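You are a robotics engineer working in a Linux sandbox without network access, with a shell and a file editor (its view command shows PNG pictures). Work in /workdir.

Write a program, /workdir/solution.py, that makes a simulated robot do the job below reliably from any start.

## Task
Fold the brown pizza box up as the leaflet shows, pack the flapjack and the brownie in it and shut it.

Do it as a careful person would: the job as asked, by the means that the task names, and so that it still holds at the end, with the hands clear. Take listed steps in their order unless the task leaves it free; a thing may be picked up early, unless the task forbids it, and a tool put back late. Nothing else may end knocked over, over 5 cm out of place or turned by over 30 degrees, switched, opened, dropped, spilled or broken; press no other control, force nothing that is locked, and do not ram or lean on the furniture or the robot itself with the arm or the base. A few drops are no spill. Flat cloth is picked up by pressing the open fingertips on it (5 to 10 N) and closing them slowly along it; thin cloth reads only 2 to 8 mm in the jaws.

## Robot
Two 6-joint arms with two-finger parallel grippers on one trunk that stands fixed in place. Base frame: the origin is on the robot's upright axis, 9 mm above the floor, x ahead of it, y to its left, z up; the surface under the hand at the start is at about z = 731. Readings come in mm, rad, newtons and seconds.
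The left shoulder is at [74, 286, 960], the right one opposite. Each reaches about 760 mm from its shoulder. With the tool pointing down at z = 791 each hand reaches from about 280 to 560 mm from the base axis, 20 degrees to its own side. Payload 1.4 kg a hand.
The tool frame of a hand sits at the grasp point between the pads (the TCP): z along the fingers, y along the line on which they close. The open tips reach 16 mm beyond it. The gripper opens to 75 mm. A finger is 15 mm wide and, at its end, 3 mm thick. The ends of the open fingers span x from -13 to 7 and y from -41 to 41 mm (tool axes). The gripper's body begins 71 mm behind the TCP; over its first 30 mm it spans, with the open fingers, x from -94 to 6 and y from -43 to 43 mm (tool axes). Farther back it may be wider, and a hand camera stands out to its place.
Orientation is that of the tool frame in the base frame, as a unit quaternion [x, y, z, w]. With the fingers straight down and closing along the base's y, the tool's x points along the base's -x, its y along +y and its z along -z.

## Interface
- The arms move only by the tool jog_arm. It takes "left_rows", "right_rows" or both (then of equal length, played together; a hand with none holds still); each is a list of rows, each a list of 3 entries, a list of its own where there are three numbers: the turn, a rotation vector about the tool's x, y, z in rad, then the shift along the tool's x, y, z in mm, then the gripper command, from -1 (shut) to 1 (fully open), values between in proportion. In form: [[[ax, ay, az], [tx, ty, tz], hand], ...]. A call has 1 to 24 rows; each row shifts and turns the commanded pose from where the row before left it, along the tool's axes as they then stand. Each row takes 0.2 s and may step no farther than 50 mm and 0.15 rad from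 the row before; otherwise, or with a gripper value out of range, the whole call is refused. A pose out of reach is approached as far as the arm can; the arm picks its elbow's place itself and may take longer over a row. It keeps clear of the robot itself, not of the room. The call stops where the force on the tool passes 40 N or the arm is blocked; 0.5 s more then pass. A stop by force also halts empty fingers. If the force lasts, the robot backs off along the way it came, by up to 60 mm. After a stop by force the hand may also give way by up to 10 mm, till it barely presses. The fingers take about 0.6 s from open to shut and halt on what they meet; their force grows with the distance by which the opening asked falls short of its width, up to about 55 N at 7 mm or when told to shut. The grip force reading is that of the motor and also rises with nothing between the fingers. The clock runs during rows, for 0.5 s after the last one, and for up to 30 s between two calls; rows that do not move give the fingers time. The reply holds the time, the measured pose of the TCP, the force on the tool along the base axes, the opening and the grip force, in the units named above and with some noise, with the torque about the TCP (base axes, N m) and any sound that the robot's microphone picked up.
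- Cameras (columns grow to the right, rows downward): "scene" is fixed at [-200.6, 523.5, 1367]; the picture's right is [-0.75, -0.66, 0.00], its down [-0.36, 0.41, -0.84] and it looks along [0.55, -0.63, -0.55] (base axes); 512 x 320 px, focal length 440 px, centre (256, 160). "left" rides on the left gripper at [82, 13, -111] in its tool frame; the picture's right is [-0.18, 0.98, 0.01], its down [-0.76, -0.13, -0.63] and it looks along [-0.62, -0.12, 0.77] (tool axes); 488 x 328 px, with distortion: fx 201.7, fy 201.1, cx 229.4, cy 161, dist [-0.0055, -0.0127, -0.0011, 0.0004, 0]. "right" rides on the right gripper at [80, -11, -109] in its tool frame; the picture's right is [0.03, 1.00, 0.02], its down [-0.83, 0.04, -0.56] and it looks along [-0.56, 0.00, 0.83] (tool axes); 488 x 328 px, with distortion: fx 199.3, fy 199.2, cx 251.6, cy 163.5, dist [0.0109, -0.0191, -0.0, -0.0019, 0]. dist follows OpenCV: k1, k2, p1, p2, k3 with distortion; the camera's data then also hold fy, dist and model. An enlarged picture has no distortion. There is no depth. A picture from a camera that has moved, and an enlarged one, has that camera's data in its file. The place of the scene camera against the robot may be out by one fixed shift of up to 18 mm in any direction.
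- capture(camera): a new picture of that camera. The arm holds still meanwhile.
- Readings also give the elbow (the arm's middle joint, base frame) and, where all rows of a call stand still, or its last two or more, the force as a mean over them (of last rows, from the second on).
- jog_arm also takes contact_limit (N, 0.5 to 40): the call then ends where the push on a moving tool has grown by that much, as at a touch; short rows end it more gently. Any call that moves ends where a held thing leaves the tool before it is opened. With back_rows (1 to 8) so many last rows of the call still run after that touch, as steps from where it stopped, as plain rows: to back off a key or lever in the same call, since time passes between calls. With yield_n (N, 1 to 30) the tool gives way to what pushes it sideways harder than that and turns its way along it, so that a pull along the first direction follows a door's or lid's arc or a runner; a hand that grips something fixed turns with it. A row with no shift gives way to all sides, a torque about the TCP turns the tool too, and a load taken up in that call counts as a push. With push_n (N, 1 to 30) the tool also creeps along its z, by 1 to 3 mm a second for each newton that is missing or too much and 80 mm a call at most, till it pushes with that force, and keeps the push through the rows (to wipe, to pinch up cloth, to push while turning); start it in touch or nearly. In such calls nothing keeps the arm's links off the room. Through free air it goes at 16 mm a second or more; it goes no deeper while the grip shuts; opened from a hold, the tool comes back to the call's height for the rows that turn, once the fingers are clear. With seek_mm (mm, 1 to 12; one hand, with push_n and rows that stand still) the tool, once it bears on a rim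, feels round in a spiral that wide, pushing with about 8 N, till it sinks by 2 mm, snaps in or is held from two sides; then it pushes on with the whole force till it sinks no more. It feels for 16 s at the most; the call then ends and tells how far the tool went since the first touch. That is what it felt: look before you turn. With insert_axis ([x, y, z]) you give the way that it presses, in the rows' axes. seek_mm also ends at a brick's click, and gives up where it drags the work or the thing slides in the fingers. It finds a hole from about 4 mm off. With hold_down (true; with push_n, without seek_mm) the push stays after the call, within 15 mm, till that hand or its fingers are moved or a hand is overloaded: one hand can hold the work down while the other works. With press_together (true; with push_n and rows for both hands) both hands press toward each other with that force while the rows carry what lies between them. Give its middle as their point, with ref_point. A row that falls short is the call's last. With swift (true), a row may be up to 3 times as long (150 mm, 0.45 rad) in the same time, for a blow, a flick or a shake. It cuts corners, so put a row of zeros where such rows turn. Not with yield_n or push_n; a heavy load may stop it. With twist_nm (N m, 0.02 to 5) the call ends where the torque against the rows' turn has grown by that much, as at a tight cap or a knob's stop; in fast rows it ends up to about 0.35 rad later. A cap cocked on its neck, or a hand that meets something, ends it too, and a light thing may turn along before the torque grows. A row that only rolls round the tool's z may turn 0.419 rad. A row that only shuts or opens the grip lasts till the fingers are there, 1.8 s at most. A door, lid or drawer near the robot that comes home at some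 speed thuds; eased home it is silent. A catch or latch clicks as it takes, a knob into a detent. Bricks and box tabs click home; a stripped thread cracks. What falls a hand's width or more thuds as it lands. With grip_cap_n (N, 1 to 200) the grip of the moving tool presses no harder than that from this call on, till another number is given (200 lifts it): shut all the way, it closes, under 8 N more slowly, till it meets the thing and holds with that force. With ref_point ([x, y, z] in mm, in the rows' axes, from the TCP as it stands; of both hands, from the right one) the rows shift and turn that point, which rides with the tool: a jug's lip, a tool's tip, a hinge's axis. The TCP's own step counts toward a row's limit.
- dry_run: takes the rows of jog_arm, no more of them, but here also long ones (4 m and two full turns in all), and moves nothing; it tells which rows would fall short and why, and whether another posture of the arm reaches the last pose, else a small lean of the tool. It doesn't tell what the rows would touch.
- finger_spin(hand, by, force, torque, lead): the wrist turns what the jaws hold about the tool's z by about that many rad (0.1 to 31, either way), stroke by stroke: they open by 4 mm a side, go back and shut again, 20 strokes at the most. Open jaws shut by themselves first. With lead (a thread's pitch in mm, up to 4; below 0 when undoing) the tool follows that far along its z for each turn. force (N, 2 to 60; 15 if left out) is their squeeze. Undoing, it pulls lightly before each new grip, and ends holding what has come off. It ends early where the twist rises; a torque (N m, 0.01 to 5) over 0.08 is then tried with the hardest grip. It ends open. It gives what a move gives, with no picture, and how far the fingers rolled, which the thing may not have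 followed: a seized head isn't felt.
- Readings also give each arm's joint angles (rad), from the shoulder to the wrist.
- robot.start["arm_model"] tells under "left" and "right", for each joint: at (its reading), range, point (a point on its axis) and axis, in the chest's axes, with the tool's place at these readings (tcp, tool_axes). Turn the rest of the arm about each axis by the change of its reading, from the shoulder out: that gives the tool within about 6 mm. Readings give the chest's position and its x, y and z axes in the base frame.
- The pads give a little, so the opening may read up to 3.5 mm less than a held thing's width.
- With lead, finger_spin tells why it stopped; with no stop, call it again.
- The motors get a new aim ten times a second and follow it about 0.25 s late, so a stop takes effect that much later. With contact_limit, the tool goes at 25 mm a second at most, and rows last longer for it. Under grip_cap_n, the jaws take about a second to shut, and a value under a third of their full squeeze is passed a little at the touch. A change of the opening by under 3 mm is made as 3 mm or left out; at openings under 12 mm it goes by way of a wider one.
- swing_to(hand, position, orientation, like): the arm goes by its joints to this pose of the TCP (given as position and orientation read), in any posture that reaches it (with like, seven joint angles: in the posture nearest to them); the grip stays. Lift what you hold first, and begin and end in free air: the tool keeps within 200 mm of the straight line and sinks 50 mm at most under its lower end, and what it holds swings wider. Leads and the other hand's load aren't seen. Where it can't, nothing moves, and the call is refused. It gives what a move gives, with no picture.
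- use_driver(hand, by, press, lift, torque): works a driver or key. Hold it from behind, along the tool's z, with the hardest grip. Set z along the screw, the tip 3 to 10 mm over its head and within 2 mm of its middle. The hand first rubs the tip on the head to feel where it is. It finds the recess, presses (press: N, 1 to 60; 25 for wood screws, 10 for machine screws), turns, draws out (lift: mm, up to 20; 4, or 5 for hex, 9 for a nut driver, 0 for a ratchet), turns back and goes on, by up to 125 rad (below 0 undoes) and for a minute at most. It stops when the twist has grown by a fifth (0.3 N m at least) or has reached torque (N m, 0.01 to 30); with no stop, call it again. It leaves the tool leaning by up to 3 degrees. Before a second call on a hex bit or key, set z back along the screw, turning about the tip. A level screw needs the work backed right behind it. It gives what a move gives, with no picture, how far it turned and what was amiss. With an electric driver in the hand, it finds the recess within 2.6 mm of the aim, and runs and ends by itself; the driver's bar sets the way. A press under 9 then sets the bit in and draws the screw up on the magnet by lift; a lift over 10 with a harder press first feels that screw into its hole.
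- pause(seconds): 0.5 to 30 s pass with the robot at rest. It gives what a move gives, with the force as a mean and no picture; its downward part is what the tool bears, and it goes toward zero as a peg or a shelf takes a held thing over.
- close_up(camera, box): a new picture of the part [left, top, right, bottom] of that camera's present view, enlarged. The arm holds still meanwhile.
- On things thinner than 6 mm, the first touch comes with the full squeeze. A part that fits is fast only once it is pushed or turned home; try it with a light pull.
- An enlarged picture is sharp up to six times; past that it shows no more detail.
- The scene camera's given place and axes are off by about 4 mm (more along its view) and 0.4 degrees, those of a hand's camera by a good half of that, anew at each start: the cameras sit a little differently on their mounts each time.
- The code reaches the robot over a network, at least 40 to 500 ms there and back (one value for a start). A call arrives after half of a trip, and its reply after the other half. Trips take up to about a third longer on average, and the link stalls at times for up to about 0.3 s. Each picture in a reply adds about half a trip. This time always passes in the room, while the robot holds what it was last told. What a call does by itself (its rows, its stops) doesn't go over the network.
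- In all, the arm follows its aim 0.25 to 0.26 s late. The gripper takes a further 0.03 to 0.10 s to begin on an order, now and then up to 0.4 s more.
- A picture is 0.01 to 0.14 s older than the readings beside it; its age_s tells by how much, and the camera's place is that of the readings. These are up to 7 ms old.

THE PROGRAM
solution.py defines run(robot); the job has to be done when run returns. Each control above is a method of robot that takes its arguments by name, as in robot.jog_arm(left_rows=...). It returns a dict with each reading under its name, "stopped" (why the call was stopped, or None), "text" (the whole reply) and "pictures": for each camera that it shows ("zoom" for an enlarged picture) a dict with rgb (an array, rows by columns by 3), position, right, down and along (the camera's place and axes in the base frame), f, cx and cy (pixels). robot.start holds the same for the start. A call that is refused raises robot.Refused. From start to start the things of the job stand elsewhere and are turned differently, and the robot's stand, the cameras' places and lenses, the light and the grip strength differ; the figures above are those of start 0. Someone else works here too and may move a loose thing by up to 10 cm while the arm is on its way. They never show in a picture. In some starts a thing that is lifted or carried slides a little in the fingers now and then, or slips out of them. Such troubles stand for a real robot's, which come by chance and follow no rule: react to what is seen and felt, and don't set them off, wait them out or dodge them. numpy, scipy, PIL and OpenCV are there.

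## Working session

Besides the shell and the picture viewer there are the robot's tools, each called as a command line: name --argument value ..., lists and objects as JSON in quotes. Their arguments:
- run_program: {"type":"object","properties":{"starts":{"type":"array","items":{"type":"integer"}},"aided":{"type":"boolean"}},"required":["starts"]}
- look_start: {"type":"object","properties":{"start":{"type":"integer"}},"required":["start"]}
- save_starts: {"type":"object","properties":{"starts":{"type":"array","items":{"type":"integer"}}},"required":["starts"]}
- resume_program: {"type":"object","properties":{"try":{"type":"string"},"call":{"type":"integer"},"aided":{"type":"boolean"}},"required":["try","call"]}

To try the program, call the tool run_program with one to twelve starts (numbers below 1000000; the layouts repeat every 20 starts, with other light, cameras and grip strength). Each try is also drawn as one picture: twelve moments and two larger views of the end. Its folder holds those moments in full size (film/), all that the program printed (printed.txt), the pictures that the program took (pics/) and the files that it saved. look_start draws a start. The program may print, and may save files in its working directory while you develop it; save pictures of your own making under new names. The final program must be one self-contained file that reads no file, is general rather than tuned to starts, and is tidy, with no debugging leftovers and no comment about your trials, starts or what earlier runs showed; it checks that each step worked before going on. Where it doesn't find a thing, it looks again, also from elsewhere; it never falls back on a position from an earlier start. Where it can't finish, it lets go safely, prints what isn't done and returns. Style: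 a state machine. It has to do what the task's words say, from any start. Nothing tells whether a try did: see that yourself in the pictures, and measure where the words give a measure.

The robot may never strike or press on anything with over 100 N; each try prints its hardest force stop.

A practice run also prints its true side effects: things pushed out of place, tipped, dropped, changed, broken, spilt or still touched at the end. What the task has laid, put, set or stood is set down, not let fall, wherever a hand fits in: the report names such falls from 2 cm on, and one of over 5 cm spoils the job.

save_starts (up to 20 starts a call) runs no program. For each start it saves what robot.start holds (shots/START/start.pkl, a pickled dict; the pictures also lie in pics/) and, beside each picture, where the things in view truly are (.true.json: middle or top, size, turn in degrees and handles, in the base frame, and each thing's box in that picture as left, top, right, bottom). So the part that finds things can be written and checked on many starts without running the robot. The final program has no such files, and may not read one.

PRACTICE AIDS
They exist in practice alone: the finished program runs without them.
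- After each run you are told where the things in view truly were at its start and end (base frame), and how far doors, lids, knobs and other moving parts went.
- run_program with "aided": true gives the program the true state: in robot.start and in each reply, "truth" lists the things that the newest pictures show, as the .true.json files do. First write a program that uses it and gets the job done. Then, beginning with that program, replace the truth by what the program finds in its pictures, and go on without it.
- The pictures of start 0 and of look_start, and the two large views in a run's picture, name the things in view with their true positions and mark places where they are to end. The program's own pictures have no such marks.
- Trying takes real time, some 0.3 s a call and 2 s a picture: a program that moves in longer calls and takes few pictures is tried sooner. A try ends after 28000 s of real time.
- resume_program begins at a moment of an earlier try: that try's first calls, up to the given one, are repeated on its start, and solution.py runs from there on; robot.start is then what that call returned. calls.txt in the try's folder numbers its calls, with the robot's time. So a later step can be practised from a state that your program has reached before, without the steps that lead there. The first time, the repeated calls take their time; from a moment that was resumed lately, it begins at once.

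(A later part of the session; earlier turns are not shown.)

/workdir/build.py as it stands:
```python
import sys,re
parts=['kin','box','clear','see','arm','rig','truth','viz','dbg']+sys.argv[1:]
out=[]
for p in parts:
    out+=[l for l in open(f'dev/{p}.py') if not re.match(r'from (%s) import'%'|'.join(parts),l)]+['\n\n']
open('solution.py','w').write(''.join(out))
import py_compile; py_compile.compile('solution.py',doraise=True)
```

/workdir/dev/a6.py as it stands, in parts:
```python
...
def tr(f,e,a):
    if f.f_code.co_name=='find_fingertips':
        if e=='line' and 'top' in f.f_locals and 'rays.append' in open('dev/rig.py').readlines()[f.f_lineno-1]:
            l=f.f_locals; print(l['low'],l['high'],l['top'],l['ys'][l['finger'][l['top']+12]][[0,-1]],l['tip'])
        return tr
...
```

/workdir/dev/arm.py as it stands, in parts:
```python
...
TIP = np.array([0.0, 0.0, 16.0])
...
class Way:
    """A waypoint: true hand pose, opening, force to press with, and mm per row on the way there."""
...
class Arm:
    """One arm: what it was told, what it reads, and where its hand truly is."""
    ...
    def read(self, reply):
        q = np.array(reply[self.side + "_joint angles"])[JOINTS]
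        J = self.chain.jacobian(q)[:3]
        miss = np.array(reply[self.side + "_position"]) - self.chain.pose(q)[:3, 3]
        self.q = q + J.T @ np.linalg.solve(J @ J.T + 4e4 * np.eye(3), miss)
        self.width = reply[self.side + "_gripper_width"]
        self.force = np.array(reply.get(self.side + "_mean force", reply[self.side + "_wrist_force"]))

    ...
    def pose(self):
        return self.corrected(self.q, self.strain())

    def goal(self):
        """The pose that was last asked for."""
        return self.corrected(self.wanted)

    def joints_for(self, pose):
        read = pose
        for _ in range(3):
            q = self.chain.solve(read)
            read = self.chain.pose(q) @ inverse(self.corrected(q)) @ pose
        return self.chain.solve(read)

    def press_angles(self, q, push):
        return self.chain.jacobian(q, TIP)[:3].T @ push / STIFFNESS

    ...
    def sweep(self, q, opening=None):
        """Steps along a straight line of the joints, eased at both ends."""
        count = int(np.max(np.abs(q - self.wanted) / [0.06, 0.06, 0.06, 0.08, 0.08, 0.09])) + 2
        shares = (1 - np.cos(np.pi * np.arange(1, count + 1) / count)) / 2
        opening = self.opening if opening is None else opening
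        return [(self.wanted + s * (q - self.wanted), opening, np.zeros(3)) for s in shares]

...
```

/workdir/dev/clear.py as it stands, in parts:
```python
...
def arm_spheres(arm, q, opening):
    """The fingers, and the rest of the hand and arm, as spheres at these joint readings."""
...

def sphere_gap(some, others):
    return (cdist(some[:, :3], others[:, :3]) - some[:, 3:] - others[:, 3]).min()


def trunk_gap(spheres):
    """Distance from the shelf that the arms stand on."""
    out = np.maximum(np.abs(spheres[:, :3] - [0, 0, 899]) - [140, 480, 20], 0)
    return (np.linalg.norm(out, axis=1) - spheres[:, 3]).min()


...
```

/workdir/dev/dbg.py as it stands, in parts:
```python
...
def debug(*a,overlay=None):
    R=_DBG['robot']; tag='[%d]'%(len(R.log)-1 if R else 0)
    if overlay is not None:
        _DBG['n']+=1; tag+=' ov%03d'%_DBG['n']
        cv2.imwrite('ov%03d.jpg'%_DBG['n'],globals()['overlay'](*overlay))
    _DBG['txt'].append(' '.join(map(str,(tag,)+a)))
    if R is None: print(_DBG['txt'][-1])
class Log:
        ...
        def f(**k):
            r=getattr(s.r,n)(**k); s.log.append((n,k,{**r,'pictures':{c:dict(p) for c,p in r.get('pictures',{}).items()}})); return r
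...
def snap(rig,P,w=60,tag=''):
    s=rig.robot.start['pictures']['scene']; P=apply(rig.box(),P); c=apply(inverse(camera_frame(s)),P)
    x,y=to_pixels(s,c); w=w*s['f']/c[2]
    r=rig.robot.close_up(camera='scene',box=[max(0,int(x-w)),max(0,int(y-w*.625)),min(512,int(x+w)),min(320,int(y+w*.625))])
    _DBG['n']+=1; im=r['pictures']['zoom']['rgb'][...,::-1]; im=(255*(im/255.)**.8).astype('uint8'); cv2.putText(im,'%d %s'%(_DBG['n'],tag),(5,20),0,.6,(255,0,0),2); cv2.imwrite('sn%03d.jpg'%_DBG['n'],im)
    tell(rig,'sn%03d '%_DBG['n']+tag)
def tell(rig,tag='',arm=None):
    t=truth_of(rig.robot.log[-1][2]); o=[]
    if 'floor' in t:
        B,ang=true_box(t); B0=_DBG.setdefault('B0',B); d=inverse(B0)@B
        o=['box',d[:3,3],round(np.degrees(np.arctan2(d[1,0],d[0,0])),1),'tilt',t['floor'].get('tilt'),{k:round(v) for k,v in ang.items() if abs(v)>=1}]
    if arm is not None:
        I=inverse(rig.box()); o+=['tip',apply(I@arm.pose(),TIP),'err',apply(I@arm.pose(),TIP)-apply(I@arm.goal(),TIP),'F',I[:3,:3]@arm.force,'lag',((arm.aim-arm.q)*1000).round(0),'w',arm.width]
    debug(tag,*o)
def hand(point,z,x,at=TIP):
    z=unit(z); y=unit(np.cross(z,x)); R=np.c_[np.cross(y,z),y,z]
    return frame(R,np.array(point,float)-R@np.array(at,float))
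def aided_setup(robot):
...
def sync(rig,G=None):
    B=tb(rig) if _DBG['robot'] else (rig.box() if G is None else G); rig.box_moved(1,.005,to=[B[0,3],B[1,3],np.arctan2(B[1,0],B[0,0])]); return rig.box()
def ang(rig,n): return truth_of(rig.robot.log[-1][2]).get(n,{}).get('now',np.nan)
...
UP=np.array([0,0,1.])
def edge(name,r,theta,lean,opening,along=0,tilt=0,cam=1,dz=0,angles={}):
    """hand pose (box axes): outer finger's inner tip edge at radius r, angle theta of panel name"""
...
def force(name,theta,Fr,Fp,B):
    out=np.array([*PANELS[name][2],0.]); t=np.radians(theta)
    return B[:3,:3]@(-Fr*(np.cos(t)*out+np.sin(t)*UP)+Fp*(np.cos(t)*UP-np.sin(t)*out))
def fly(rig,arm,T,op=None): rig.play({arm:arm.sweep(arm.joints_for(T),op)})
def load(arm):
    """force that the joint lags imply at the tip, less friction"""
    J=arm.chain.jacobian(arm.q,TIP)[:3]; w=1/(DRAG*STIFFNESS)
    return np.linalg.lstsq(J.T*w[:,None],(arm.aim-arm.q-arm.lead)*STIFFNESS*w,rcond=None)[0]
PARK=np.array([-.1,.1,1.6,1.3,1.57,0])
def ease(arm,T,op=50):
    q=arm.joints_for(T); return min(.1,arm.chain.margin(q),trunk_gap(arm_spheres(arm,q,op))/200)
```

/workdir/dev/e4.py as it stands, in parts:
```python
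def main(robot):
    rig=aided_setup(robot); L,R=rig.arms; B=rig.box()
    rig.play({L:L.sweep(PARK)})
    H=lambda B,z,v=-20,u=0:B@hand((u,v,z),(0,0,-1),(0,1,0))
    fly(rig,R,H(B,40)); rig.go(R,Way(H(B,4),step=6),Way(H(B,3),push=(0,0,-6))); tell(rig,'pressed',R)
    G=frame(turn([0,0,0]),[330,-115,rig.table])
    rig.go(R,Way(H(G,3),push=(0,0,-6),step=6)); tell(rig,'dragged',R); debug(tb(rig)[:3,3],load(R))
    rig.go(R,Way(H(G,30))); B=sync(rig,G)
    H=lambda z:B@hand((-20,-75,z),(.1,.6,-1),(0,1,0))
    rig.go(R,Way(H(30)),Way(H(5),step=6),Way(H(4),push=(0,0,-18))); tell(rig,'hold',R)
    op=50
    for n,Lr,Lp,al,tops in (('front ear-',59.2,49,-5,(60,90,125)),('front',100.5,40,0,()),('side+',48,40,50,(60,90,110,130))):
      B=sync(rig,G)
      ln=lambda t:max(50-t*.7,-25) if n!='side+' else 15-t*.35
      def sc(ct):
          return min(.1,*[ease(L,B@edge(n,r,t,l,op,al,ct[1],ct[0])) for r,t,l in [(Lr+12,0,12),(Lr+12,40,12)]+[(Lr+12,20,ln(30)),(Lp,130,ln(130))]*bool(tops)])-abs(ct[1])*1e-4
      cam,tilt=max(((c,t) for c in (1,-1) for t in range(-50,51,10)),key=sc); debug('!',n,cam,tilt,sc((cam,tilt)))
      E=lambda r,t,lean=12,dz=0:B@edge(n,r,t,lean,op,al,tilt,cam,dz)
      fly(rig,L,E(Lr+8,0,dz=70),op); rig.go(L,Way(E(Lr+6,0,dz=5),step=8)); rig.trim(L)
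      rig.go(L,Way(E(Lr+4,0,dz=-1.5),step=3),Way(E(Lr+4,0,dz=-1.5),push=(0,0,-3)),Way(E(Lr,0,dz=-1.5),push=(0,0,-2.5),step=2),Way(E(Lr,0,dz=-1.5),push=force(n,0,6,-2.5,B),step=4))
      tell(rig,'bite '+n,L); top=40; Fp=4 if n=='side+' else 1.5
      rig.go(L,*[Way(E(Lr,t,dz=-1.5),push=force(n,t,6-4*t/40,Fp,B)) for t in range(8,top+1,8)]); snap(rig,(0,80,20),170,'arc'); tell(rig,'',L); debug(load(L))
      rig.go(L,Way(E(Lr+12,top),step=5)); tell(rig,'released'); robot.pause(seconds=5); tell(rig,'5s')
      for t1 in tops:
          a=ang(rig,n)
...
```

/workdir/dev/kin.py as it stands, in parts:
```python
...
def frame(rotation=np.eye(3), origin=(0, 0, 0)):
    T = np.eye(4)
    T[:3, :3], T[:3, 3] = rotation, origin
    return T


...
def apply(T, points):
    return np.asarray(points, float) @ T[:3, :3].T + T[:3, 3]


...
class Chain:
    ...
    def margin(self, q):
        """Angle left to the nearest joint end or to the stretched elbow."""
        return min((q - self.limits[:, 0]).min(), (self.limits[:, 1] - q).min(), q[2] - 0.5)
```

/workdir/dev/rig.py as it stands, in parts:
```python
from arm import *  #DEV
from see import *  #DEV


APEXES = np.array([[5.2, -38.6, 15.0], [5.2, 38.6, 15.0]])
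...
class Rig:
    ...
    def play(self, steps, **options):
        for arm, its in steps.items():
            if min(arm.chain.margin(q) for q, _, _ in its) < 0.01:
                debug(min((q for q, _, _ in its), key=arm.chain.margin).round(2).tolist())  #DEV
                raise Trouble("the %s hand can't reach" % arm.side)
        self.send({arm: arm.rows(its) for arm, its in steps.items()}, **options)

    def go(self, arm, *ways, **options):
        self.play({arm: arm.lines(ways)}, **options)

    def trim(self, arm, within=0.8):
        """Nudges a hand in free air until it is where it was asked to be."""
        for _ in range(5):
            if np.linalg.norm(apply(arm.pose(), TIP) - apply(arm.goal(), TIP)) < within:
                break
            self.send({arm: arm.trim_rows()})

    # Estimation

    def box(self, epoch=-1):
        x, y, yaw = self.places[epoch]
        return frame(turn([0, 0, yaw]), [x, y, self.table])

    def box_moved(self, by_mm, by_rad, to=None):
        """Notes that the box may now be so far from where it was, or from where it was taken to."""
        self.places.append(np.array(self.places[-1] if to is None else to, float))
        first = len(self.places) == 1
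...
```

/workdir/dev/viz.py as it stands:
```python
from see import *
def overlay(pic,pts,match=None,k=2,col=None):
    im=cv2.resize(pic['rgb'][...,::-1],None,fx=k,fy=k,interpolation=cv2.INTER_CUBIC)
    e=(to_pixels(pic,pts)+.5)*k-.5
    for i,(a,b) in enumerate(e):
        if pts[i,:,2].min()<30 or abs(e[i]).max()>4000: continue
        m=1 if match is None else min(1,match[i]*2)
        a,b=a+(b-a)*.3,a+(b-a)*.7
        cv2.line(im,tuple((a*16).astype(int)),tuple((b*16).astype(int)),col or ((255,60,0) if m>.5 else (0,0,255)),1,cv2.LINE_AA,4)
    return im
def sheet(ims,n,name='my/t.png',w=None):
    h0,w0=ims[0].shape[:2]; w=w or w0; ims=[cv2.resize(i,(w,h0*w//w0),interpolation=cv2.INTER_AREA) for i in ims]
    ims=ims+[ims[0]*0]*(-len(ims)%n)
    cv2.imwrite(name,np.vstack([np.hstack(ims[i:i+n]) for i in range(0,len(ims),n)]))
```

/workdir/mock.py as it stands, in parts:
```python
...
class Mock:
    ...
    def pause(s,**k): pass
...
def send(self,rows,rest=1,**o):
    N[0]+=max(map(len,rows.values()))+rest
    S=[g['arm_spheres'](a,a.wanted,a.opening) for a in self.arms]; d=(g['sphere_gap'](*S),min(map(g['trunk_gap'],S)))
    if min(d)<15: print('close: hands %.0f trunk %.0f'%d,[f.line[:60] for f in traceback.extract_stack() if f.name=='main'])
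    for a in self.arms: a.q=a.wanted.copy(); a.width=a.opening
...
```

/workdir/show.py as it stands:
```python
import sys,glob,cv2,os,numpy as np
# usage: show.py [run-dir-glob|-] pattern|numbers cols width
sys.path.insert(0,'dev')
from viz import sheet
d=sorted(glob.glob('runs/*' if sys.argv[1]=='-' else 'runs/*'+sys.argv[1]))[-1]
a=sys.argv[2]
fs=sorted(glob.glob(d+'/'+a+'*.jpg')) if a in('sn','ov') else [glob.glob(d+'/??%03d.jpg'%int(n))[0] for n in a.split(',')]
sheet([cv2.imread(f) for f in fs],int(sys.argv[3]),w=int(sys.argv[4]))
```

```bash
cd /workdir && cat > dev/a7.py <<'EOF'
import pickle,json,sys; sys.path.insert(0,'dev')
from dbg import *
from clear import *
s=pickle.load(open('shots/6/start.pkl','rb')); A=Arm('left',s); C=A.chain
B=frame(origin=(330,-115,740))
q=A.joints_for(B@edge('front ear-',65,0,12,50,-5,0,1)); S=arm_spheres(A,q,50)
print(q); print([(i,S[i].round(),round(trunk_gap(S[i:i+1]))) for i in range(len(S)) if trunk_gap(S[i:i+1])<25],len(S))
EOF
python3 dev/a7.py; ls runs/010_start6 runs/009_start9/film; python3 - <<'EOF'
import cv2,glob,sys
sys.path.insert(0,'/workdir/dev')
from viz import sheet
sheet([cv2.imread(f'/workdir/shots/{i}/pics/000_scene.png') for i in (3,4,5,9,10,11)],3,'/workdir/my/t.png')
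EOF
```

```text
[0.9 0.5 2.2 0.3 1.4 0.9]
[(151, array([168.,  51., 875.,   6.]), 22), (152, array([159.,  52., 875.,   6.]), 14), (153, array([150.,  53., 874.,   6.]), 5), (154, array([142.,  54., 874.,   6.]), -1), (155, array([133.,  55., 874.,   6.]), -1), (156, array([133.,  55., 874.,  17.]), -12)] 165
runs/009_start9/film:
00_0s.png
01_20s.png
02_43s.png
03_63s.png
04_86s.png
05_115s.png
06_138s.png
07_175s.png
08_208s.png
09_248s.png
10_311s.png
11_353s.png

runs/010_start6:
calls.txt
debug.txt
film
film.png
log.pkl
ov001.jpg
ov002.jpg
ov003.jpg
ov004.jpg
ov005.jpg
ov006.jpg
ov007.jpg
ov008.jpg
ov009.jpg
pics
printed.txt
sn010.jpg
sn011.jpg
solution.py
```

View /workdir/my/t.png

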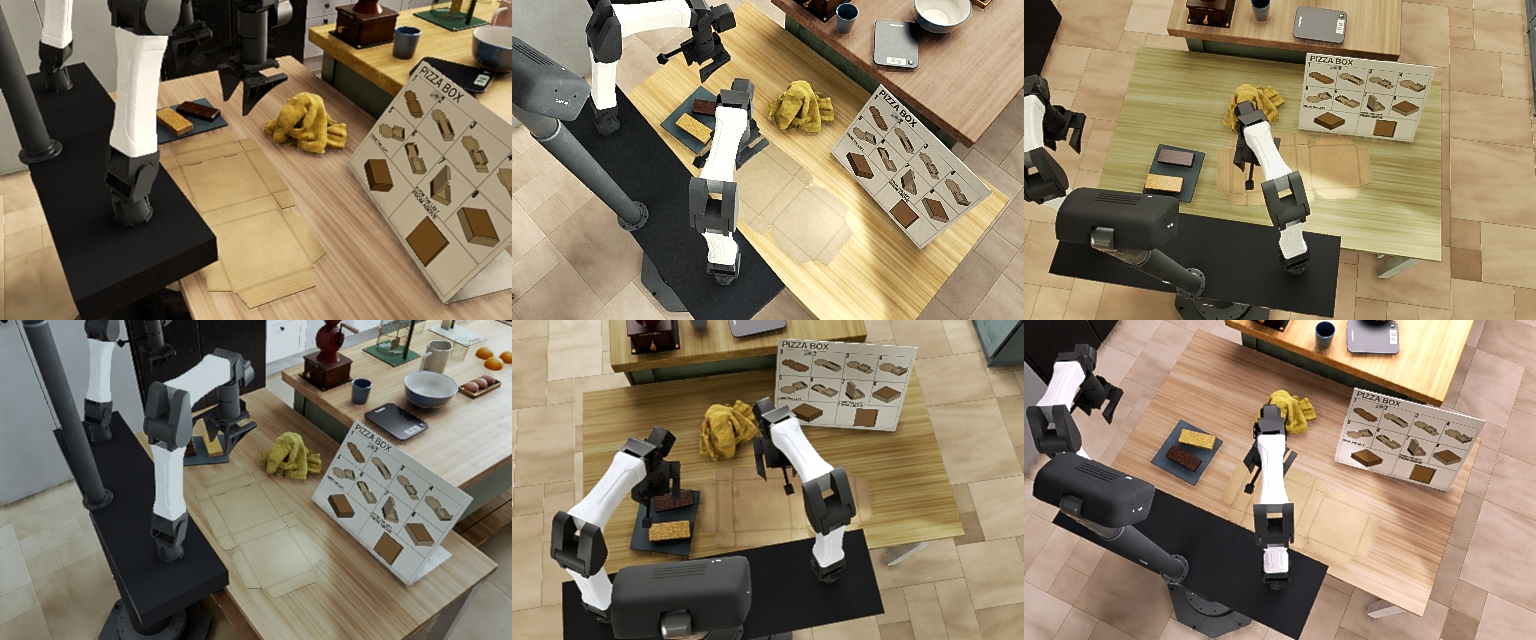

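```bash
cd /workdir && sed -i 's/\[330,-115,/[355,-112,/' dev/e4.py; python3 build.py e4 && python3 mock.py 9
```

```text
[0] ! front ear- -1 -10 0.011318361025652108
close: hands 163 trunk 2 ['fly(rig,L,E(Lr+8,0,dz=70),op); rig.go(L,Way(E(Lr+6,0,dz=5),s']
close: hands 158 trunk 8 ['fly(rig,L,E(Lr+8,0,dz=70),op); rig.go(L,Way(E(Lr+6,0,dz=5),s']
close: hands 152 trunk 7 ['rig.go(L,Way(E(Lr+4,0,dz=-1.5),step=3),Way(E(Lr+4,0,dz=-1.5)']
close: hands 148 trunk 5 ['rig.go(L,*[Way(E(Lr,t,dz=-1.5),push=force(n,t,6-4*t/40,Fp,B)']
close: hands 154 trunk 2 ["rig.go(L,Way(E(Lr+12,top),step=5)); tell(rig,'released'); ro"]
close: hands 123 trunk 4 ['rig.go(L,Way(E(Lr+12,a0,ln(a)),op),Way(E(Lp,a0,ln(a)),step=5']
close: hands 177 trunk 1 ['rig.go(L,*[Way(E(Lp,t,ln(t))) for t in np.arange(t1,t1-46,-5']
close: hands 69 trunk 4 ['rig.go(L,Way(E(Lr+12,a0,ln(a)),op),Way(E(Lp,a0,ln(a)),step=5']
close: hands 146 trunk 4 ['rig.go(L,*[Way(E(Lp,t,ln(t))) for t in np.arange(t1,t1-46,-5']
close: hands 11 trunk 10 ['rig.go(L,Way(E(Lr+12,a0,ln(a)),op),Way(E(Lp,a0,ln(a)),step=5']
close: hands 85 trunk 4 ['rig.go(L,*[Way(E(Lp,t,ln(t))) for t in np.arange(t1,t1-46,-5']
close: hands 92 trunk 7 ['rig.go(L,Way(frame(origin=(0,0,70))@L.goal()))']
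[0] ! front 1 0 0.1
[0] ! side+ 1 -40 0.096
9 ok 142.4 s
```

run_program --starts '[9]' --aided true

```text
start 9: the program crashed; ended at 78 s after 32 calls; force stops 0; side effects: bake box is still touched; picture: runs/011_start9/film.png
truly, at the start (base frame, mm): brown pizza box middle [367.0, -165.0, 742.0], turned 173.0 degrees; flapjack middle [423.0, 169.0, 761.0], turned 75.0 degrees; brown pizza box inside top [367.0, -167.0, 744.0], turned 173.0 degrees; brownie middle [338.0, 215.0, 761.0], turned -106.0 degrees; brown pizza box right side middle [257.0, -151.0, 742.0], turned to 0.0 degrees (shut 90.0, open 0.0); brown pizza box right front ear middle [272.0, -35.0, 742.0], turned to -0.0 degrees (shut 90.0, open 0.0); brown pizza box front wall middle [382.0, -50.0, 742.0], turned to -0.0 degrees (shut 90.0, open 0.0); brown pizza box right back ear middle [243.0, -265.0, 742.0], turned to 0.0 degrees (shut 90.0, open 0.0); brown pizza box back wall middle [353.0, -280.0, 742.0], turned to -0.0 degrees (shut 90.0, open 0.0); brown pizza box wall top middle [385.0, -23.0, 742.0], turned to -0.0 degrees (shut 90.0, open 0.0); brown pizza box inner wall middle [388.0, 4.0, 742.0], turned to 0.0 degrees (shut 90.0, open 0.0); brown pizza box left side middle [477.0, -179.0, 742.0], turned to 0.0 degrees (shut 90.0, open 0.0); brown pizza box left front ear middle [492.0, -62.0, 742.0], turned to -0.0 degrees (shut 90.0, open 0.0); brown pizza box left back ear middle [462.0, -293.0, 742.0], turned to 0.0 degrees (shut 90.0, open 0.0); brown pizza box right lid wing middle [239.0, -380.0, 742.0], turned to 0.0 degrees (shut 90.0, open 0.0); brown pizza box lid middle [339.0, -389.0, 742.0], turned to 0.0 degrees (shut 90.0, open 0.0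)
truly, at the end (base frame, mm): brown pizza box middle [367.0, -165.0, 742.0], turned 173.0 degrees; flapjack middle [423.0, 169.0, 761.0], turned 75.0 degrees; brown pizza box inside top [367.0, -167.0, 744.0], turned 173.0 degrees; brown pizza box back wall middle [353.0, -280.0, 742.0], turned to 0.0 degrees (shut 90.0, open 0.0); brown pizza box right side middle [257.0, -151.0, 743.0], turned to 0.0 degrees (shut 90.0, open 0.0); brown pizza box left side middle [477.0, -179.0, 743.0], turned to 0.0 degrees (shut 90.0, open 0.0); brown pizza box front wall middle [382.0, -50.0, 743.0], turned to 0.0 degrees (shut 90.0, open 0.0); brown pizza box right back ear middle [243.0, -265.0, 743.0], turned to 0.0 degrees (shut 90.0, open 0.0); brown pizza box left back ear middle [462.0, -293.0, 743.0], turned to 0.0 degrees (shut 90.0, open 0.0); brown pizza box wall top middle [385.0, -23.0, 743.0], turned to -0.0 degrees (shut 90.0, open 0.0); brown pizza box right front ear middle [272.0, -35.0, 743.0], turned to 0.0 degrees (shut 90.0, open 0.0); brown pizza box left front ear middle [492.0, -62.0, 743.0], turned to 0.0 degrees (shut 90.0, open 0.0); brown pizza box inner wall middle [388.0, 4.0, 743.0], turned to -0.0 degrees (shut 90.0, open 0.0); brown pizza box lid middle [339.0, -389.0, 742.0], turned to -0.0 degrees (shut 90.0, open 0.0); brown pizza box right lid wing middle [239.0, -380.0, 743.0], turned to 0.0 degrees (shut 90.0, open 0.0); brown pizza box left lid wing middle [438.0, -405.0, 742.0], turned to 0.0 degrees (shut 90.0, open 0.0)
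truly, parts that move: brown pizza box right side turns from 90 (shut) to 0 (open) degrees: 0 at the start, 0 to 0 on the way, 0 at the end; brown pizza box right front ear turns from 90 (shut) to 0 (open) degrees: -0 at the start, -0 to -0 on the way, 0 at the end; brown pizza box front wall turns from 90 (shut) to 0 (open) degrees: -0 at the start, -0 to -0 on the way, 0 at the end; brown pizza box right back ear turns from 90 (shut) to 0 (open) degrees: 0 at the start, 0 to 0 on the way, 0 at the end; brown pizza box back wall turns from 90 (shut) to 0 (open) degrees: -0 at the start, -0 to -0 on the way, 0 at the end; brown pizza box wall top turns from 90 (shut) to 0 (open) degrees: -0 at the start, -0 to -0 on the way, -0 at the end; brown pizza box inner wall turns from 90 (shut) to 0 (open) degrees: 0 at the start, 0 to 0 on the way, -0 at the end; brown pizza box left side turns from 90 (shut) to 0 (open) degrees: 0 at the start, 0 to 0 on the way, 0 at the end
Traceback (most recent call last):
  File "solution.py", line 768, in run
    try: main(robot)
         ~~~~^^^^^^^
  File "solution.py", line 841, in main
    rig.go(R,Way(H(G,3),push=(0,0,-6),step=6)); tell(rig,'dragged',R); debug(tb(rig)[:3,3],load(R))
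    ~~~~~~^^^^^^^^^^^^^^^^^^^^^^^^^^^^^^^^^^^^
  File "solution.py", line 593, in go
    self.play({arm: arm.lines(ways)}, **options)
    ~~~~~~~~~^^^^^^^^^^^^^^^^^^^^^^^^^^^^^^^^^^^
  File "solution.py", line 589, in play
    raise Trouble("the %s hand can't reach" % arm.side)
<run_path>.Trouble: the right hand can't reach
```

```bash
cd /workdir && grep -v ' look ' $(ls -d runs/*|tail -1)/debug.txt; python3 show.py - sn 3 480
```

```text
[5] lens right [ 4.2  1.2 -0.9]
[20] lens left [-2.  -2.6 -2.8]
[32] pressed box [0.1 0.  0.5] -0.0 tilt 0 {} tip [ -3.2 -23.8   4.1] err [-3.2 -3.7  1.2] F [ 0.8 -2.3 14.2] lag [ 11.  47.  25. -22.   8.  15.] w 74.8
[32] [0.38, 0.53, 2.12, 0.51, 1.57, 2.06]Traceback (most recent call last):
  File "/workdir/show.py", line 8, in <module>
    sheet([cv2.imread(f) for f in fs],int(sys.argv[3]),w=int(sys.argv[4]))
    ~~~~~^^^^^^^^^^^^^^^^^^^^^^^^^^^^^^^^^^^^^^^^^^^^^^^^^^^^^^^^^^^^^^^^^
  File "/workdir/dev/viz.py", line 12, in sheet
    h0,w0=ims[0].shape[:2]; w=w or w0; ims=[cv2.resize(i,(w,h0*w//w0),interpolation=cv2.INTER_AREA) for i in ims]
          ~~~^^^
IndexError: list index out of range
```

View /workdir/my/t.png

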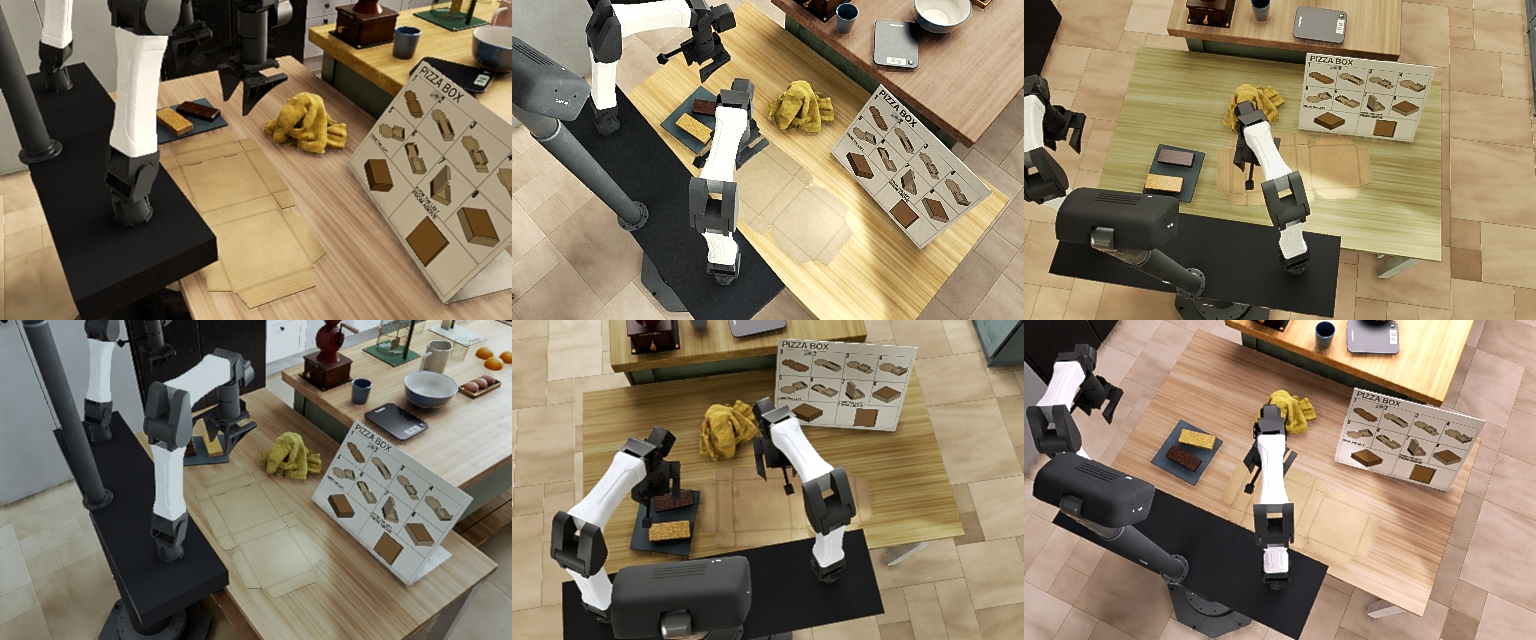

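```bash
cd /workdir && sed -i 's/(0,0,-1),(0,1,0))/(0,0,-1),(-.6,1,0))/; s/(.1,.6,-1),(0,1,0))/(.1,.6,-1),(-1,0,0))/' dev/e4.py && sed -i 's/return min(.1,arm.chain.margin(q),trunk_gap(arm_spheres(arm,q,op))\/200)/return min(.2,arm.chain.margin(q),.1+trunk_gap(arm_spheres(arm,q,op))\/200)/' dev/dbg.py && sed -i 's/return min(.1,\*\[ease/return min(.2,*[ease/' dev/e4.py && python3 - <<'EOF'
s=open('mock.py').read()
s=s.replace("    if min(d)<15: print('close: hands %.0f trunk %.0f'%d,[f.line[:60]","    d+=(min(a.chain.margin(a.aim) for a in self.arms),)\n    if d[0]<12 or d[1]<0 or d[2]<.12: print('close: hands %.0f trunk %.0f margin %.2f'%d,[f.line[:40]")
open('mock.py','w').write(s)
EOF
python3 build.py e4 && python3 mock.py 9
```

```text
close: hands 354 trunk 177 margin 0.03 ['rig=aided_setup(robot); L,R=rig.arms; B=']
[0] ! front ear- 1 -30 0.067
close: hands 175 trunk -17 margin 0.67 ['fly(rig,L,E(Lr+8,0,dz=70),op); rig.go(L,']
close: hands 147 trunk -3 margin 0.74 ['rig.go(L,*[Way(E(Lr,t,dz=-1.5),push=forc']
close: hands 157 trunk -6 margin 0.68 ['rig.go(L,Way(E(Lr+12,top),step=5)); tell']
close: hands 130 trunk -6 margin 0.75 ['rig.go(L,Way(E(Lr+12,a0,ln(a)),op),Way(E']
close: hands 81 trunk -5 margin 0.72 ['rig.go(L,Way(E(Lr+12,a0,ln(a)),op),Way(E']
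close: hands 141 trunk -1 margin 0.63 ['rig.go(L,*[Way(E(Lp,t,ln(t))) for t in n']
close: hands 102 trunk -6 margin 0.75 ['rig.go(L,*[Way(E(Lp,t,ln(t))) for t in n']
close: hands 107 trunk -5 margin 0.64 ['rig.go(L,Way(frame(origin=(0,0,70))@L.go']
[0] ! front 1 0 0.2
[0] ! side+ 1 -40 0.196
9 ok 134.0 s
```

```bash
cd /workdir && sed -i "s/; debug('!',n,cam,tilt,sc((cam,tilt)))/\n      if 'ear' in n: cam,tilt=-1,-10/" dev/e4.py && python3 build.py e4 && python3 mock.py 9
```

```text
close: hands 354 trunk 177 margin 0.03 ['rig=aided_setup(robot); L,R=rig.arms; B=']
close: hands 173 trunk 2 margin 0.04 ['fly(rig,L,E(Lr+8,0,dz=70),op); rig.go(L,']
close: hands 161 trunk 8 margin 0.07 ['fly(rig,L,E(Lr+8,0,dz=70),op); rig.go(L,']
close: hands 156 trunk 7 margin 0.06 ['rig.go(L,Way(E(Lr+4,0,dz=-1.5),step=3),W']
close: hands 146 trunk 5 margin 0.09 ['rig.go(L,*[Way(E(Lr,t,dz=-1.5),push=forc']
close: hands 155 trunk 2 margin 0.06 ['rig.go(L,Way(E(Lr+12,top),step=5)); tell']
close: hands 157 trunk 1 margin 0.06 ['rig.go(L,*[Way(E(Lp,t,ln(t))) for t in n']
close: hands 139 trunk 4 margin 0.07 ['rig.go(L,*[Way(E(Lp,t,ln(t))) for t in n']
9 ok 142.4 s
```

run_program --starts '[9]' --aided true

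```text
start 9: the program crashed; ended at 86 s after 34 calls; force stops 0; side effects: bake box back is still touched; picture: runs/012_start9/film.png
truly, at the start (base frame, mm): brown pizza box middle [367.0, -165.0, 742.0], turned 173.0 degrees; flapjack middle [423.0, 169.0, 761.0], turned 75.0 degrees; brown pizza box inside top [367.0, -167.0, 744.0], turned 173.0 degrees; brownie middle [338.0, 215.0, 761.0], turned -106.0 degrees; brown pizza box right side middle [257.0, -151.0, 742.0], turned to 0.0 degrees (shut 90.0, open 0.0); brown pizza box right front ear middle [272.0, -35.0, 742.0], turned to -0.0 degrees (shut 90.0, open 0.0); brown pizza box front wall middle [382.0, -50.0, 742.0], turned to -0.0 degrees (shut 90.0, open 0.0); brown pizza box right back ear middle [243.0, -265.0, 742.0], turned to 0.0 degrees (shut 90.0, open 0.0); brown pizza box back wall middle [353.0, -280.0, 742.0], turned to -0.0 degrees (shut 90.0, open 0.0); brown pizza box wall top middle [385.0, -23.0, 742.0], turned to -0.0 degrees (shut 90.0, open 0.0); brown pizza box inner wall middle [388.0, 4.0, 742.0], turned to 0.0 degrees (shut 90.0, open 0.0); brown pizza box left side middle [477.0, -179.0, 742.0], turned to 0.0 degrees (shut 90.0, open 0.0); brown pizza box left front ear middle [492.0, -62.0, 742.0], turned to -0.0 degrees (shut 90.0, open 0.0); brown pizza box left back ear middle [462.0, -293.0, 742.0], turned to 0.0 degrees (shut 90.0, open 0.0); brown pizza box right lid wing middle [239.0, -380.0, 742.0], turned to 0.0 degrees (shut 90.0, open 0.0); brown pizza box lid middle [339.0, -389.0, 742.0], turned to 0.0 degrees (shut 90.0, open 0.0)
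truly, at the end (base frame, mm): brown pizza box middle [367.0, -133.0, 742.0], turned 174.0 degrees; flapjack middle [423.0, 169.0, 761.0], turned 75.0 degrees; brown pizza box inside top [367.0, -135.0, 744.0], turned 174.0 degrees; brownie middle [338.0, 216.0, 761.0], turned -106.0 degrees; brown pizza box back wall middle [355.0, -248.0, 742.0], turned to -0.0 degrees (shut 90.0, open 0.0); brown pizza box right back ear middle [245.0, -236.0, 743.0], turned to 0.0 degrees (shut 90.0, open 0.0); brown pizza box right side middle [257.0, -122.0, 742.0], turned to 0.0 degrees (shut 90.0, open 0.0); brown pizza box left back ear middle [465.0, -259.0, 743.0], turned to 0.0 degrees (shut 90.0, open 0.0); brown pizza box lid middle [343.0, -358.0, 743.0], turned to 0.1 degrees (shut 90.0, open 0.0); brown pizza box left side middle [477.0, -145.0, 743.0], turned to 0.0 degrees (shut 90.0, open 0.0); brown pizza box right lid wing middle [243.0, -351.0, 743.0], turned to 0.0 degrees (shut 90.0, open 0.0); brown pizza box left lid wing middle [443.0, -372.0, 743.0], turned to 0.0 degrees (shut 90.0, open 0.0); brown pizza box front wall middle [379.0, -18.0, 743.0], turned to 0.0 degrees (shut 90.0, open 0.0); brown pizza box right front ear middle [270.0, -5.0, 743.0], turned to 0.0 degrees (shut 90.0, open 0.0); brown pizza box wall top middle [382.0, 9.0, 743.0], turned to 0.0 degrees (shut 90.0, open 0.0); brown pizza box left front ear middle [489.0, -28.0, 743.0], turned to 0.0 degrees (shut 90.0, open 0.0)
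truly, parts that move: brown pizza box right side turns from 90 (shut) to 0 (open) degrees: 0 at the start, 0 to 0 on the way, 0 at the end; brown pizza box right front ear turns from 90 (shut) to 0 (open) degrees: -0 at the start, -0 to -0 on the way, 0 at the end; brown pizza box front wall turns from 90 (shut) to 0 (open) degrees: -0 at the start, -0 to -0 on the way, 0 at the end; brown pizza box right back ear turns from 90 (shut) to 0 (open) degrees: 0 at the start, 0 to 0 on the way, 0 at the end; brown pizza box back wall turns from 90 (shut) to 0 (open) degrees: -0 at the start, -0 to -0 on the way, -0 at the end; brown pizza box wall top turns from 90 (shut) to 0 (open) degrees: -0 at the start, -0 to -0 on the way, 0 at the end; brown pizza box inner wall turns from 90 (shut) to 0 (open) degrees: 0 at the start, 0 to 0 on the way, -0 at the end; brown pizza box left side turns from 90 (shut) to 0 (open) degrees: 0 at the start, 0 to 0 on the way, 0 at the end
Traceback (most recent call last):
  File "solution.py", line 768, in run
    try: main(robot)
         ~~~~^^^^^^^
  File "solution.py", line 854, in main
    fly(rig,L,E(Lr+8,0,dz=70),op); rig.go(L,Way(E(Lr+6,0,dz=5),step=8)); rig.trim(L)
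    ~~~^^^^^^^^^^^^^^^^^^^^^^^^^^
  File "solution.py", line 825, in fly
    def fly(rig,arm,T,op=None): rig.play({arm:arm.sweep(arm.joints_for(T),op)})
                                ~~~~~~~~^^^^^^^^^^^^^^^^^^^^^^^^^^^^^^^^^^^^^^^
  File "solution.py", line 589, in play
    raise Trouble("the %s hand can't reach" % arm.side)
<run_path>.Trouble: the left hand can't reach
```

```bash
cd /workdir && grep -v ' look ' $(ls -d runs/*|tail -1)/debug.txt; python3 show.py - sn 3 480
```

```text
[5] lens right [ 4.2  1.2 -1. ]
[20] lens left [-2.  -2.6 -2.8]
[31] pressed box [0.  0.  0.3] -0.0 tilt 0 {} tip [ -3.9 -22.1   3.8] err [-3.9 -2.   0.9] F [-0.1 -2.9  9.5] lag [  6.  48.  19. -26.  16.  14.] w 74.8
[32] dragged box [-3.9 31.4  0.6] 1.1 tilt 0 {} tip [-7.7 14.2  4.2] err [  8.7 -17.1   1.3] F [-3.  -9.1 11.4] lag [ 33.  47.   7. -17. -40.   5.] w 74.8
[32] [ 367.3 -133.2  741.1] [ -0.8   3.9 -11.2]
[34] hold box [-4.1 31.5  0.6] 1.1 tilt 0 {} tip [-26.3 -80.   18.8] err [-6.4 -5.  14.9] F [-1.5 -5.8 37.3] lag [  15.  126.   40. -114.  179.  -59.] w 73.6
[34] [1.04, 0.2, 2.28, 0.38, 1.59, -2.16]Traceback (most recent call last):
  File "/workdir/show.py", line 8, in <module>
    sheet([cv2.imread(f) for f in fs],int(sys.argv[3]),w=int(sys.argv[4]))
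    ~~~~~^^^^^^^^^^^^^^^^^^^^^^^^^^^^^^^^^^^^^^^^^^^^^^^^^^^^^^^^^^^^^^^^^
  File "/workdir/dev/viz.py", line 12, in sheet
    h0,w0=ims[0].shape[:2]; w=w or w0; ims=[cv2.resize(i,(w,h0*w//w0),interpolation=cv2.INTER_AREA) for i in ims]
          ~~~^^^
IndexError: list index out of range
```

```bash
cd /workdir && python3 - <<'EOF'
s=open('dev/clear.py').read()
s=s.replace('''def sphere_gap(some, others):
    return (cdist(some[:, :3], others[:, :3]) - some[:, 3:] - others[:, 3]).min()


def trunk_gap(spheres):
    """Distance from the shelf that the arms stand on."""
    out = np.maximum(np.abs(spheres[:, :3] - [0, 0, 899]) - [140, 480, 20], 0)
    return (np.linalg.norm(out, axis=1) - spheres[:, 3]).min()
''','''def sphere_gap(some, others):
    return (cdist(some[:, :3], others[:, :3]) - some[:, 3:] - others[:, 3]).min()


def trunk_gap(spheres):
    """Distance from the shelf that the arms stand on."""
    out = np.abs(spheres[:, :3] - [0, 0, 899]) - [140, 480, 20]
    return (np.linalg.norm(np.maximum(out, 0), axis=1) + np.minimum(out.max(1), 0) - spheres[:, 3]).min()
''')
open('dev/clear.py','w').write(s)
s=open('dev/rig.py').read()
s=s.replace("from see import *  #DEV\n","from see import *  #DEV\nfrom clear import *  #DEV\n")
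s=s.replace('''    # Estimation
''','''    # Planning

    def other(self, arm):
        return self.left if arm is self.right else self.right

    def cramp(self, arm, way, others):
        """By how many mm the arm would lack room at a waypoint."""
        q = arm.joints_for(way.pose)
        lack = 100 * (0.15 - min(arm.chain.margin(q), 0.1 + arm.chain.margin(q + arm.press_angles(q, way.push))))
        spheres = arm_spheres(arm, q, arm.opening if way.opening is None else way.opening)
        room = np.clip(0.15 * (apply(way.pose, TIP) - spheres[:, :3]) @ way.pose[:3, 2] - 2, -2, 10)
        return max(0, lack, 10 - trunk_gap(spheres), 18 - sphere_gap(spheres, others),
                   (room + spheres[:, 3] + self.table - spheres[:, 2]).max())

    def choose(self, arm, plan, options):
        """The first of the options whose waypoints, plan(*option), leave the arm most room."""
        other = self.other(arm)
        others = arm_spheres(other, other.q, other.width)
        best, least = None, np.inf
        for rank, option in enumerate(options):
            lack = 0.01 * rank
            for way in plan(*option):
                lack = max(lack, 0.01 * rank + self.cramp(arm, way, others))
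                if lack >= least:
                    break
            else:
                best, least = option, lack
        debug("! choose", arm.side, best, round(least, 1))  #DEV
        return best

    # Estimation
''')
open('dev/rig.py','w').write(s)
EOF
cat >> dev/dbg.py <<'EOF'
def hold(rig,arm,u,v,F=18,op=60,tilt0=0):
    B=rig.box()
    def H(z,az,tilt,cam):
        d=np.array([np.cos(az),np.sin(az),0]); t=np.radians(tilt)
        return B@hand((u,v,z),-np.cos(t)*UP-np.sin(t)*d,-cam*d,at=(-4*cam*(tilt>0),0,16))
    o=rig.choose(arm,lambda *o:[Way(H(3,*o),op,(0,0,-F)),Way(H(60,*o),op)],[(np.radians(a*(1 if arm.side=='left' else -1)),t,c) for t in range(tilt0,61,10) for a in (90,110,70,130,150) for c in (1,-1)])
    fly(rig,arm,H(60,*o),op); rig.go(arm,Way(H(4,*o),step=8),Way(H(3,*o),push=(0,0,-F))); tell(rig,'hold',arm)
def away(rig,arm):
    rig.go(arm,Way(arm.goal()),Way(frame(origin=(0,0,70))@arm.goal())); rig.play({arm:arm.sweep(PARK)})
TILTS=[(c,t) for t in sorted(range(-50,51,10),key=abs) for c in (1,-1)]
EOF
cat > dev/e4.py <<'EOF'
def main(robot):
    rig=aided_setup(robot); L,R=rig.arms; B=rig.box()
    for A,n,Lr,Lp,al,op,tops in ((R,'side+',48,40,-30,75,(60,90,110,130)),(R,'side-',48,40,30,75,(120,)),(L,'front ear-',59.2,49,-5,50,(60,90,125)),(L,'front',100.5,40,0,50,())):
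      B=sync(rig)
      if n=='side+': hold(rig,L,0,80,tilt0=30)
      if n=='front ear-': away(rig,L); away(rig,R); hold(rig,R,0,-40,tilt0=30)
      ln=lambda t:max(50-t*.7,-25) if 'side' not in n else 15-t*.35
      Fp=4 if 'side' in n else 1.5
      cam,tilt=rig.choose(A,lambda c,ti:[Way(B@edge(n,r,t,l,op,al,ti,c),op) for r,t,l in [(Lr+12,0,12),(Lr+12,40,12)]+[(Lr+12,20,ln(30)),(Lp,130,ln(130))]*bool(tops)],TILTS)
      E=lambda r,t,lean=12,dz=0:B@edge(n,r,t,lean,op,al,tilt,cam,dz)
      try:
        fly(rig,A,E(Lr+8,0,dz=70),op); rig.go(A,Way(E(Lr+6,0,dz=5),step=8)); rig.trim(A)
        rig.go(A,Way(E(Lr+4,0,dz=-1.5),step=3),Way(E(Lr+4,0,dz=-1.5),push=(0,0,-3)),Way(E(Lr,0,dz=-1.5),push=(0,0,-2.5),step=2),Way(E(Lr,0,dz=-1.5),push=force(n,0,7,-2.5,B),step=4))
        tell(rig,'bite '+n,A); top=40
        rig.go(A,*[Way(E(Lr,t,dz=-1.5),push=force(n,t,7-5*t/40,Fp,B)) for t in range(10,top+1,10)]); snap(rig,(0,40,20),170,'arc'); tell(rig,'',A); debug(load(A))
        rig.go(A,Way(E(Lr+12,top),step=5)); tell(rig,'released'); robot.pause(seconds=5); tell(rig,'5s')
        for t1 in tops:
          a=ang(rig,n)
          if not a>8: break
          a0=max(a-15,3)
          rig.go(A,Way(E(Lr+12,a0,ln(a)),op),Way(E(Lr-2,a0,ln(a)),step=5),*[Way(E(Lp,t,ln(t)),push=force(n,t,0,Fp,B)) for t in np.linspace(a,t1,8)]); tell(rig,'to %d'%t1,A); debug(load(A))
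          rig.go(A,*[Way(E(Lp,t,ln(t))) for t in np.arange(t1,t1-21,-5)],Way(E(Lr+12,t1-40,ln(t1-40)),step=5)); tell(rig,'released')
        robot.pause(seconds=10); snap(rig,(0,40,20),170,'10s')
      except Trouble as e: debug('!',n,e)
      rig.go(A,Way(frame(origin=(0,0,50))@A.goal()))
EOF
python3 build.py e4 && python3 mock.py 9
```

```text
close: hands 354 trunk 177 margin 0.03 ['rig=aided_setup(robot); L,R=rig.arms; B=']
[0] ! choose left (np.float64(1.5707963267948966), 30, -1) 0.0
[0] ! choose right (-1, 30) 5.1
close: hands 10 trunk 121 margin 0.49 ['rig.go(A,Way(E(Lr+12,a0,ln(a)),op),Way(E']
[0] ! choose right (-1, -20) 5.0
close: hands 78 trunk 38 margin 0.12 ['fly(rig,A,E(Lr+8,0,dz=70),op); rig.go(A,']
[0] ! choose right (np.float64(-1.5707963267948966), 30, 1) 0.0
[0] ! choose left (1, -40) 6.8
close: hands 147 trunk -3 margin 0.45 ['fly(rig,A,E(Lr+8,0,dz=70),op); rig.go(A,']
close: hands 62 trunk -4 margin 0.45 ['rig.go(A,*[Way(E(Lp,t,ln(t))) for t in n']
close: hands 78 trunk -30 margin 0.45 ['rig.go(A,Way(frame(origin=(0,0,50))@A.go']
[0] ! choose left (1, 0) 0.0
9 ok 156.20000000000002 s
```

```bash
cd /workdir && python3 - <<'EOF'
s=open('dev/e4.py').read()
s=s.replace("((R,'side+',48,40,-30,75,(60,90,110,130)),(R,'side-',48,40,30,75,(120,)),(L,'front ear-',59.2,49,-5,50,(60,90,125)),(L,'front',100.5,40,0,50,()))","((R,'back ear+',55,45,3,50,(60,90,120)),(R,'side+',48,40,0,75,(60,90,110,130)),(R,'side-',48,40,30,75,(120,)),(L,'front',100.5,40,0,50,()))")
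s=s.replace("if n=='side+': hold","if n=='back ear+': hold").replace("if n=='front ear-': away","if n=='front': away")
open('dev/e4.py','w').write(s)
s=open('dev/rig.py').read()
s=s.replace("        return max(0, lack, 10","        self.why = np.array([lack, 10 - trunk_gap(spheres), 18 - sphere_gap(spheres, others), (room + spheres[:, 3] + self.table - spheres[:, 2]).max()])  #DEV\n        return max(0, lack, 10")
s=s.replace("best, round(least, 1))","np.round(best, 2).tolist(), round(least, 1), np.max([(self.cramp(arm, w, others), self.why)[1] for w in plan(*best)], 0))")
open('dev/rig.py','w').write(s)
EOF
python3 build.py e4 && python3 mock.py 9
```

```text
close: hands 354 trunk 177 margin 0.03 ['rig=aided_setup(robot); L,R=rig.arms; B=']
[0] ! choose left [1.57, 30.0, -1.0] 0.0 [ -75.6 -153.4 -153.1   -4.4]
[0] ! choose right [-1, 0] 0.0 [  -8.9 -169.3   -1.8   -2.9]
[0] ! choose right [-1, 50] 5.3 [-22.3 -63.9  -8.3   5.1]
[0] ! choose right [-1, -20] 5.0 [  4.6 -20.6  -4.    4.9]
close: hands 78 trunk 38 margin 0.12 ['fly(rig,A,E(Lr+8,0,dz=70),op); rig.go(A,']
[0] ! choose right [-1.57, 30.0, 1.0] 0.0 [ -31.4 -147.  -443.1   -4.3]
[0] ! choose left [1, 0] 0.0 [ -42.1 -131.6 -115.8   -3.1]
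9 ok 154.8 s
```

```bash
cd /workdir && python3 - <<'EOF'
s=open('dev/e4.py').read()
s=s.replace("Way(B@edge(n,r,t,l,op,al,ti,c),op) for","Way(B@edge(n,r,t,l,O(t),al,ti,c),O(t)) for").replace("      Fp=4 if","      O=lambda t:op if t<=90 else op-(t-90)\n      Fp=4 if")
s=s.replace("B@edge(n,r,t,lean,op,al,tilt,cam,dz)","B@edge(n,r,t,lean,O(t),al,tilt,cam,dz)").replace("Way(E(Lp,t,ln(t)),push","Way(E(Lp,t,ln(t)),O(t),push").replace("Way(E(Lp,t,ln(t))) for","Way(E(Lp,t,ln(t)),O(t)) for").replace("ln(t1-40)),step","ln(t1-40)),op,step")
open('dev/e4.py','w').write(s)
EOF
python3 build.py e4 && python3 mock.py 9
```

```text
close: hands 354 trunk 177 margin 0.03 ['rig=aided_setup(robot); L,R=rig.arms; B=']
[0] ! choose left [1.57, 30.0, -1.0] 0.0 [ -75.6 -153.4 -153.1   -4.4]
[0] ! choose right [-1, 0] 0.0 [ -12.9 -176.4  -21.7   -2.9]
[0] ! choose right [1, 30] 0.1 [-17.  -94.7  -4.5  -3. ]
[0] ! choose right [-1, -20] 4.7 [  4.6 -20.6  -9.7  -3. ]
close: hands 78 trunk 38 margin 0.12 ['fly(rig,A,E(Lr+8,0,dz=70),op); rig.go(A,']
[0] ! choose right [-1.57, 30.0, 1.0] 0.0 [ -31.4 -147.  -443.1   -4.3]
[0] ! choose left [1, 0] 0.0 [ -42.1 -131.6 -115.8   -3.1]
9 ok 149.0 s
```

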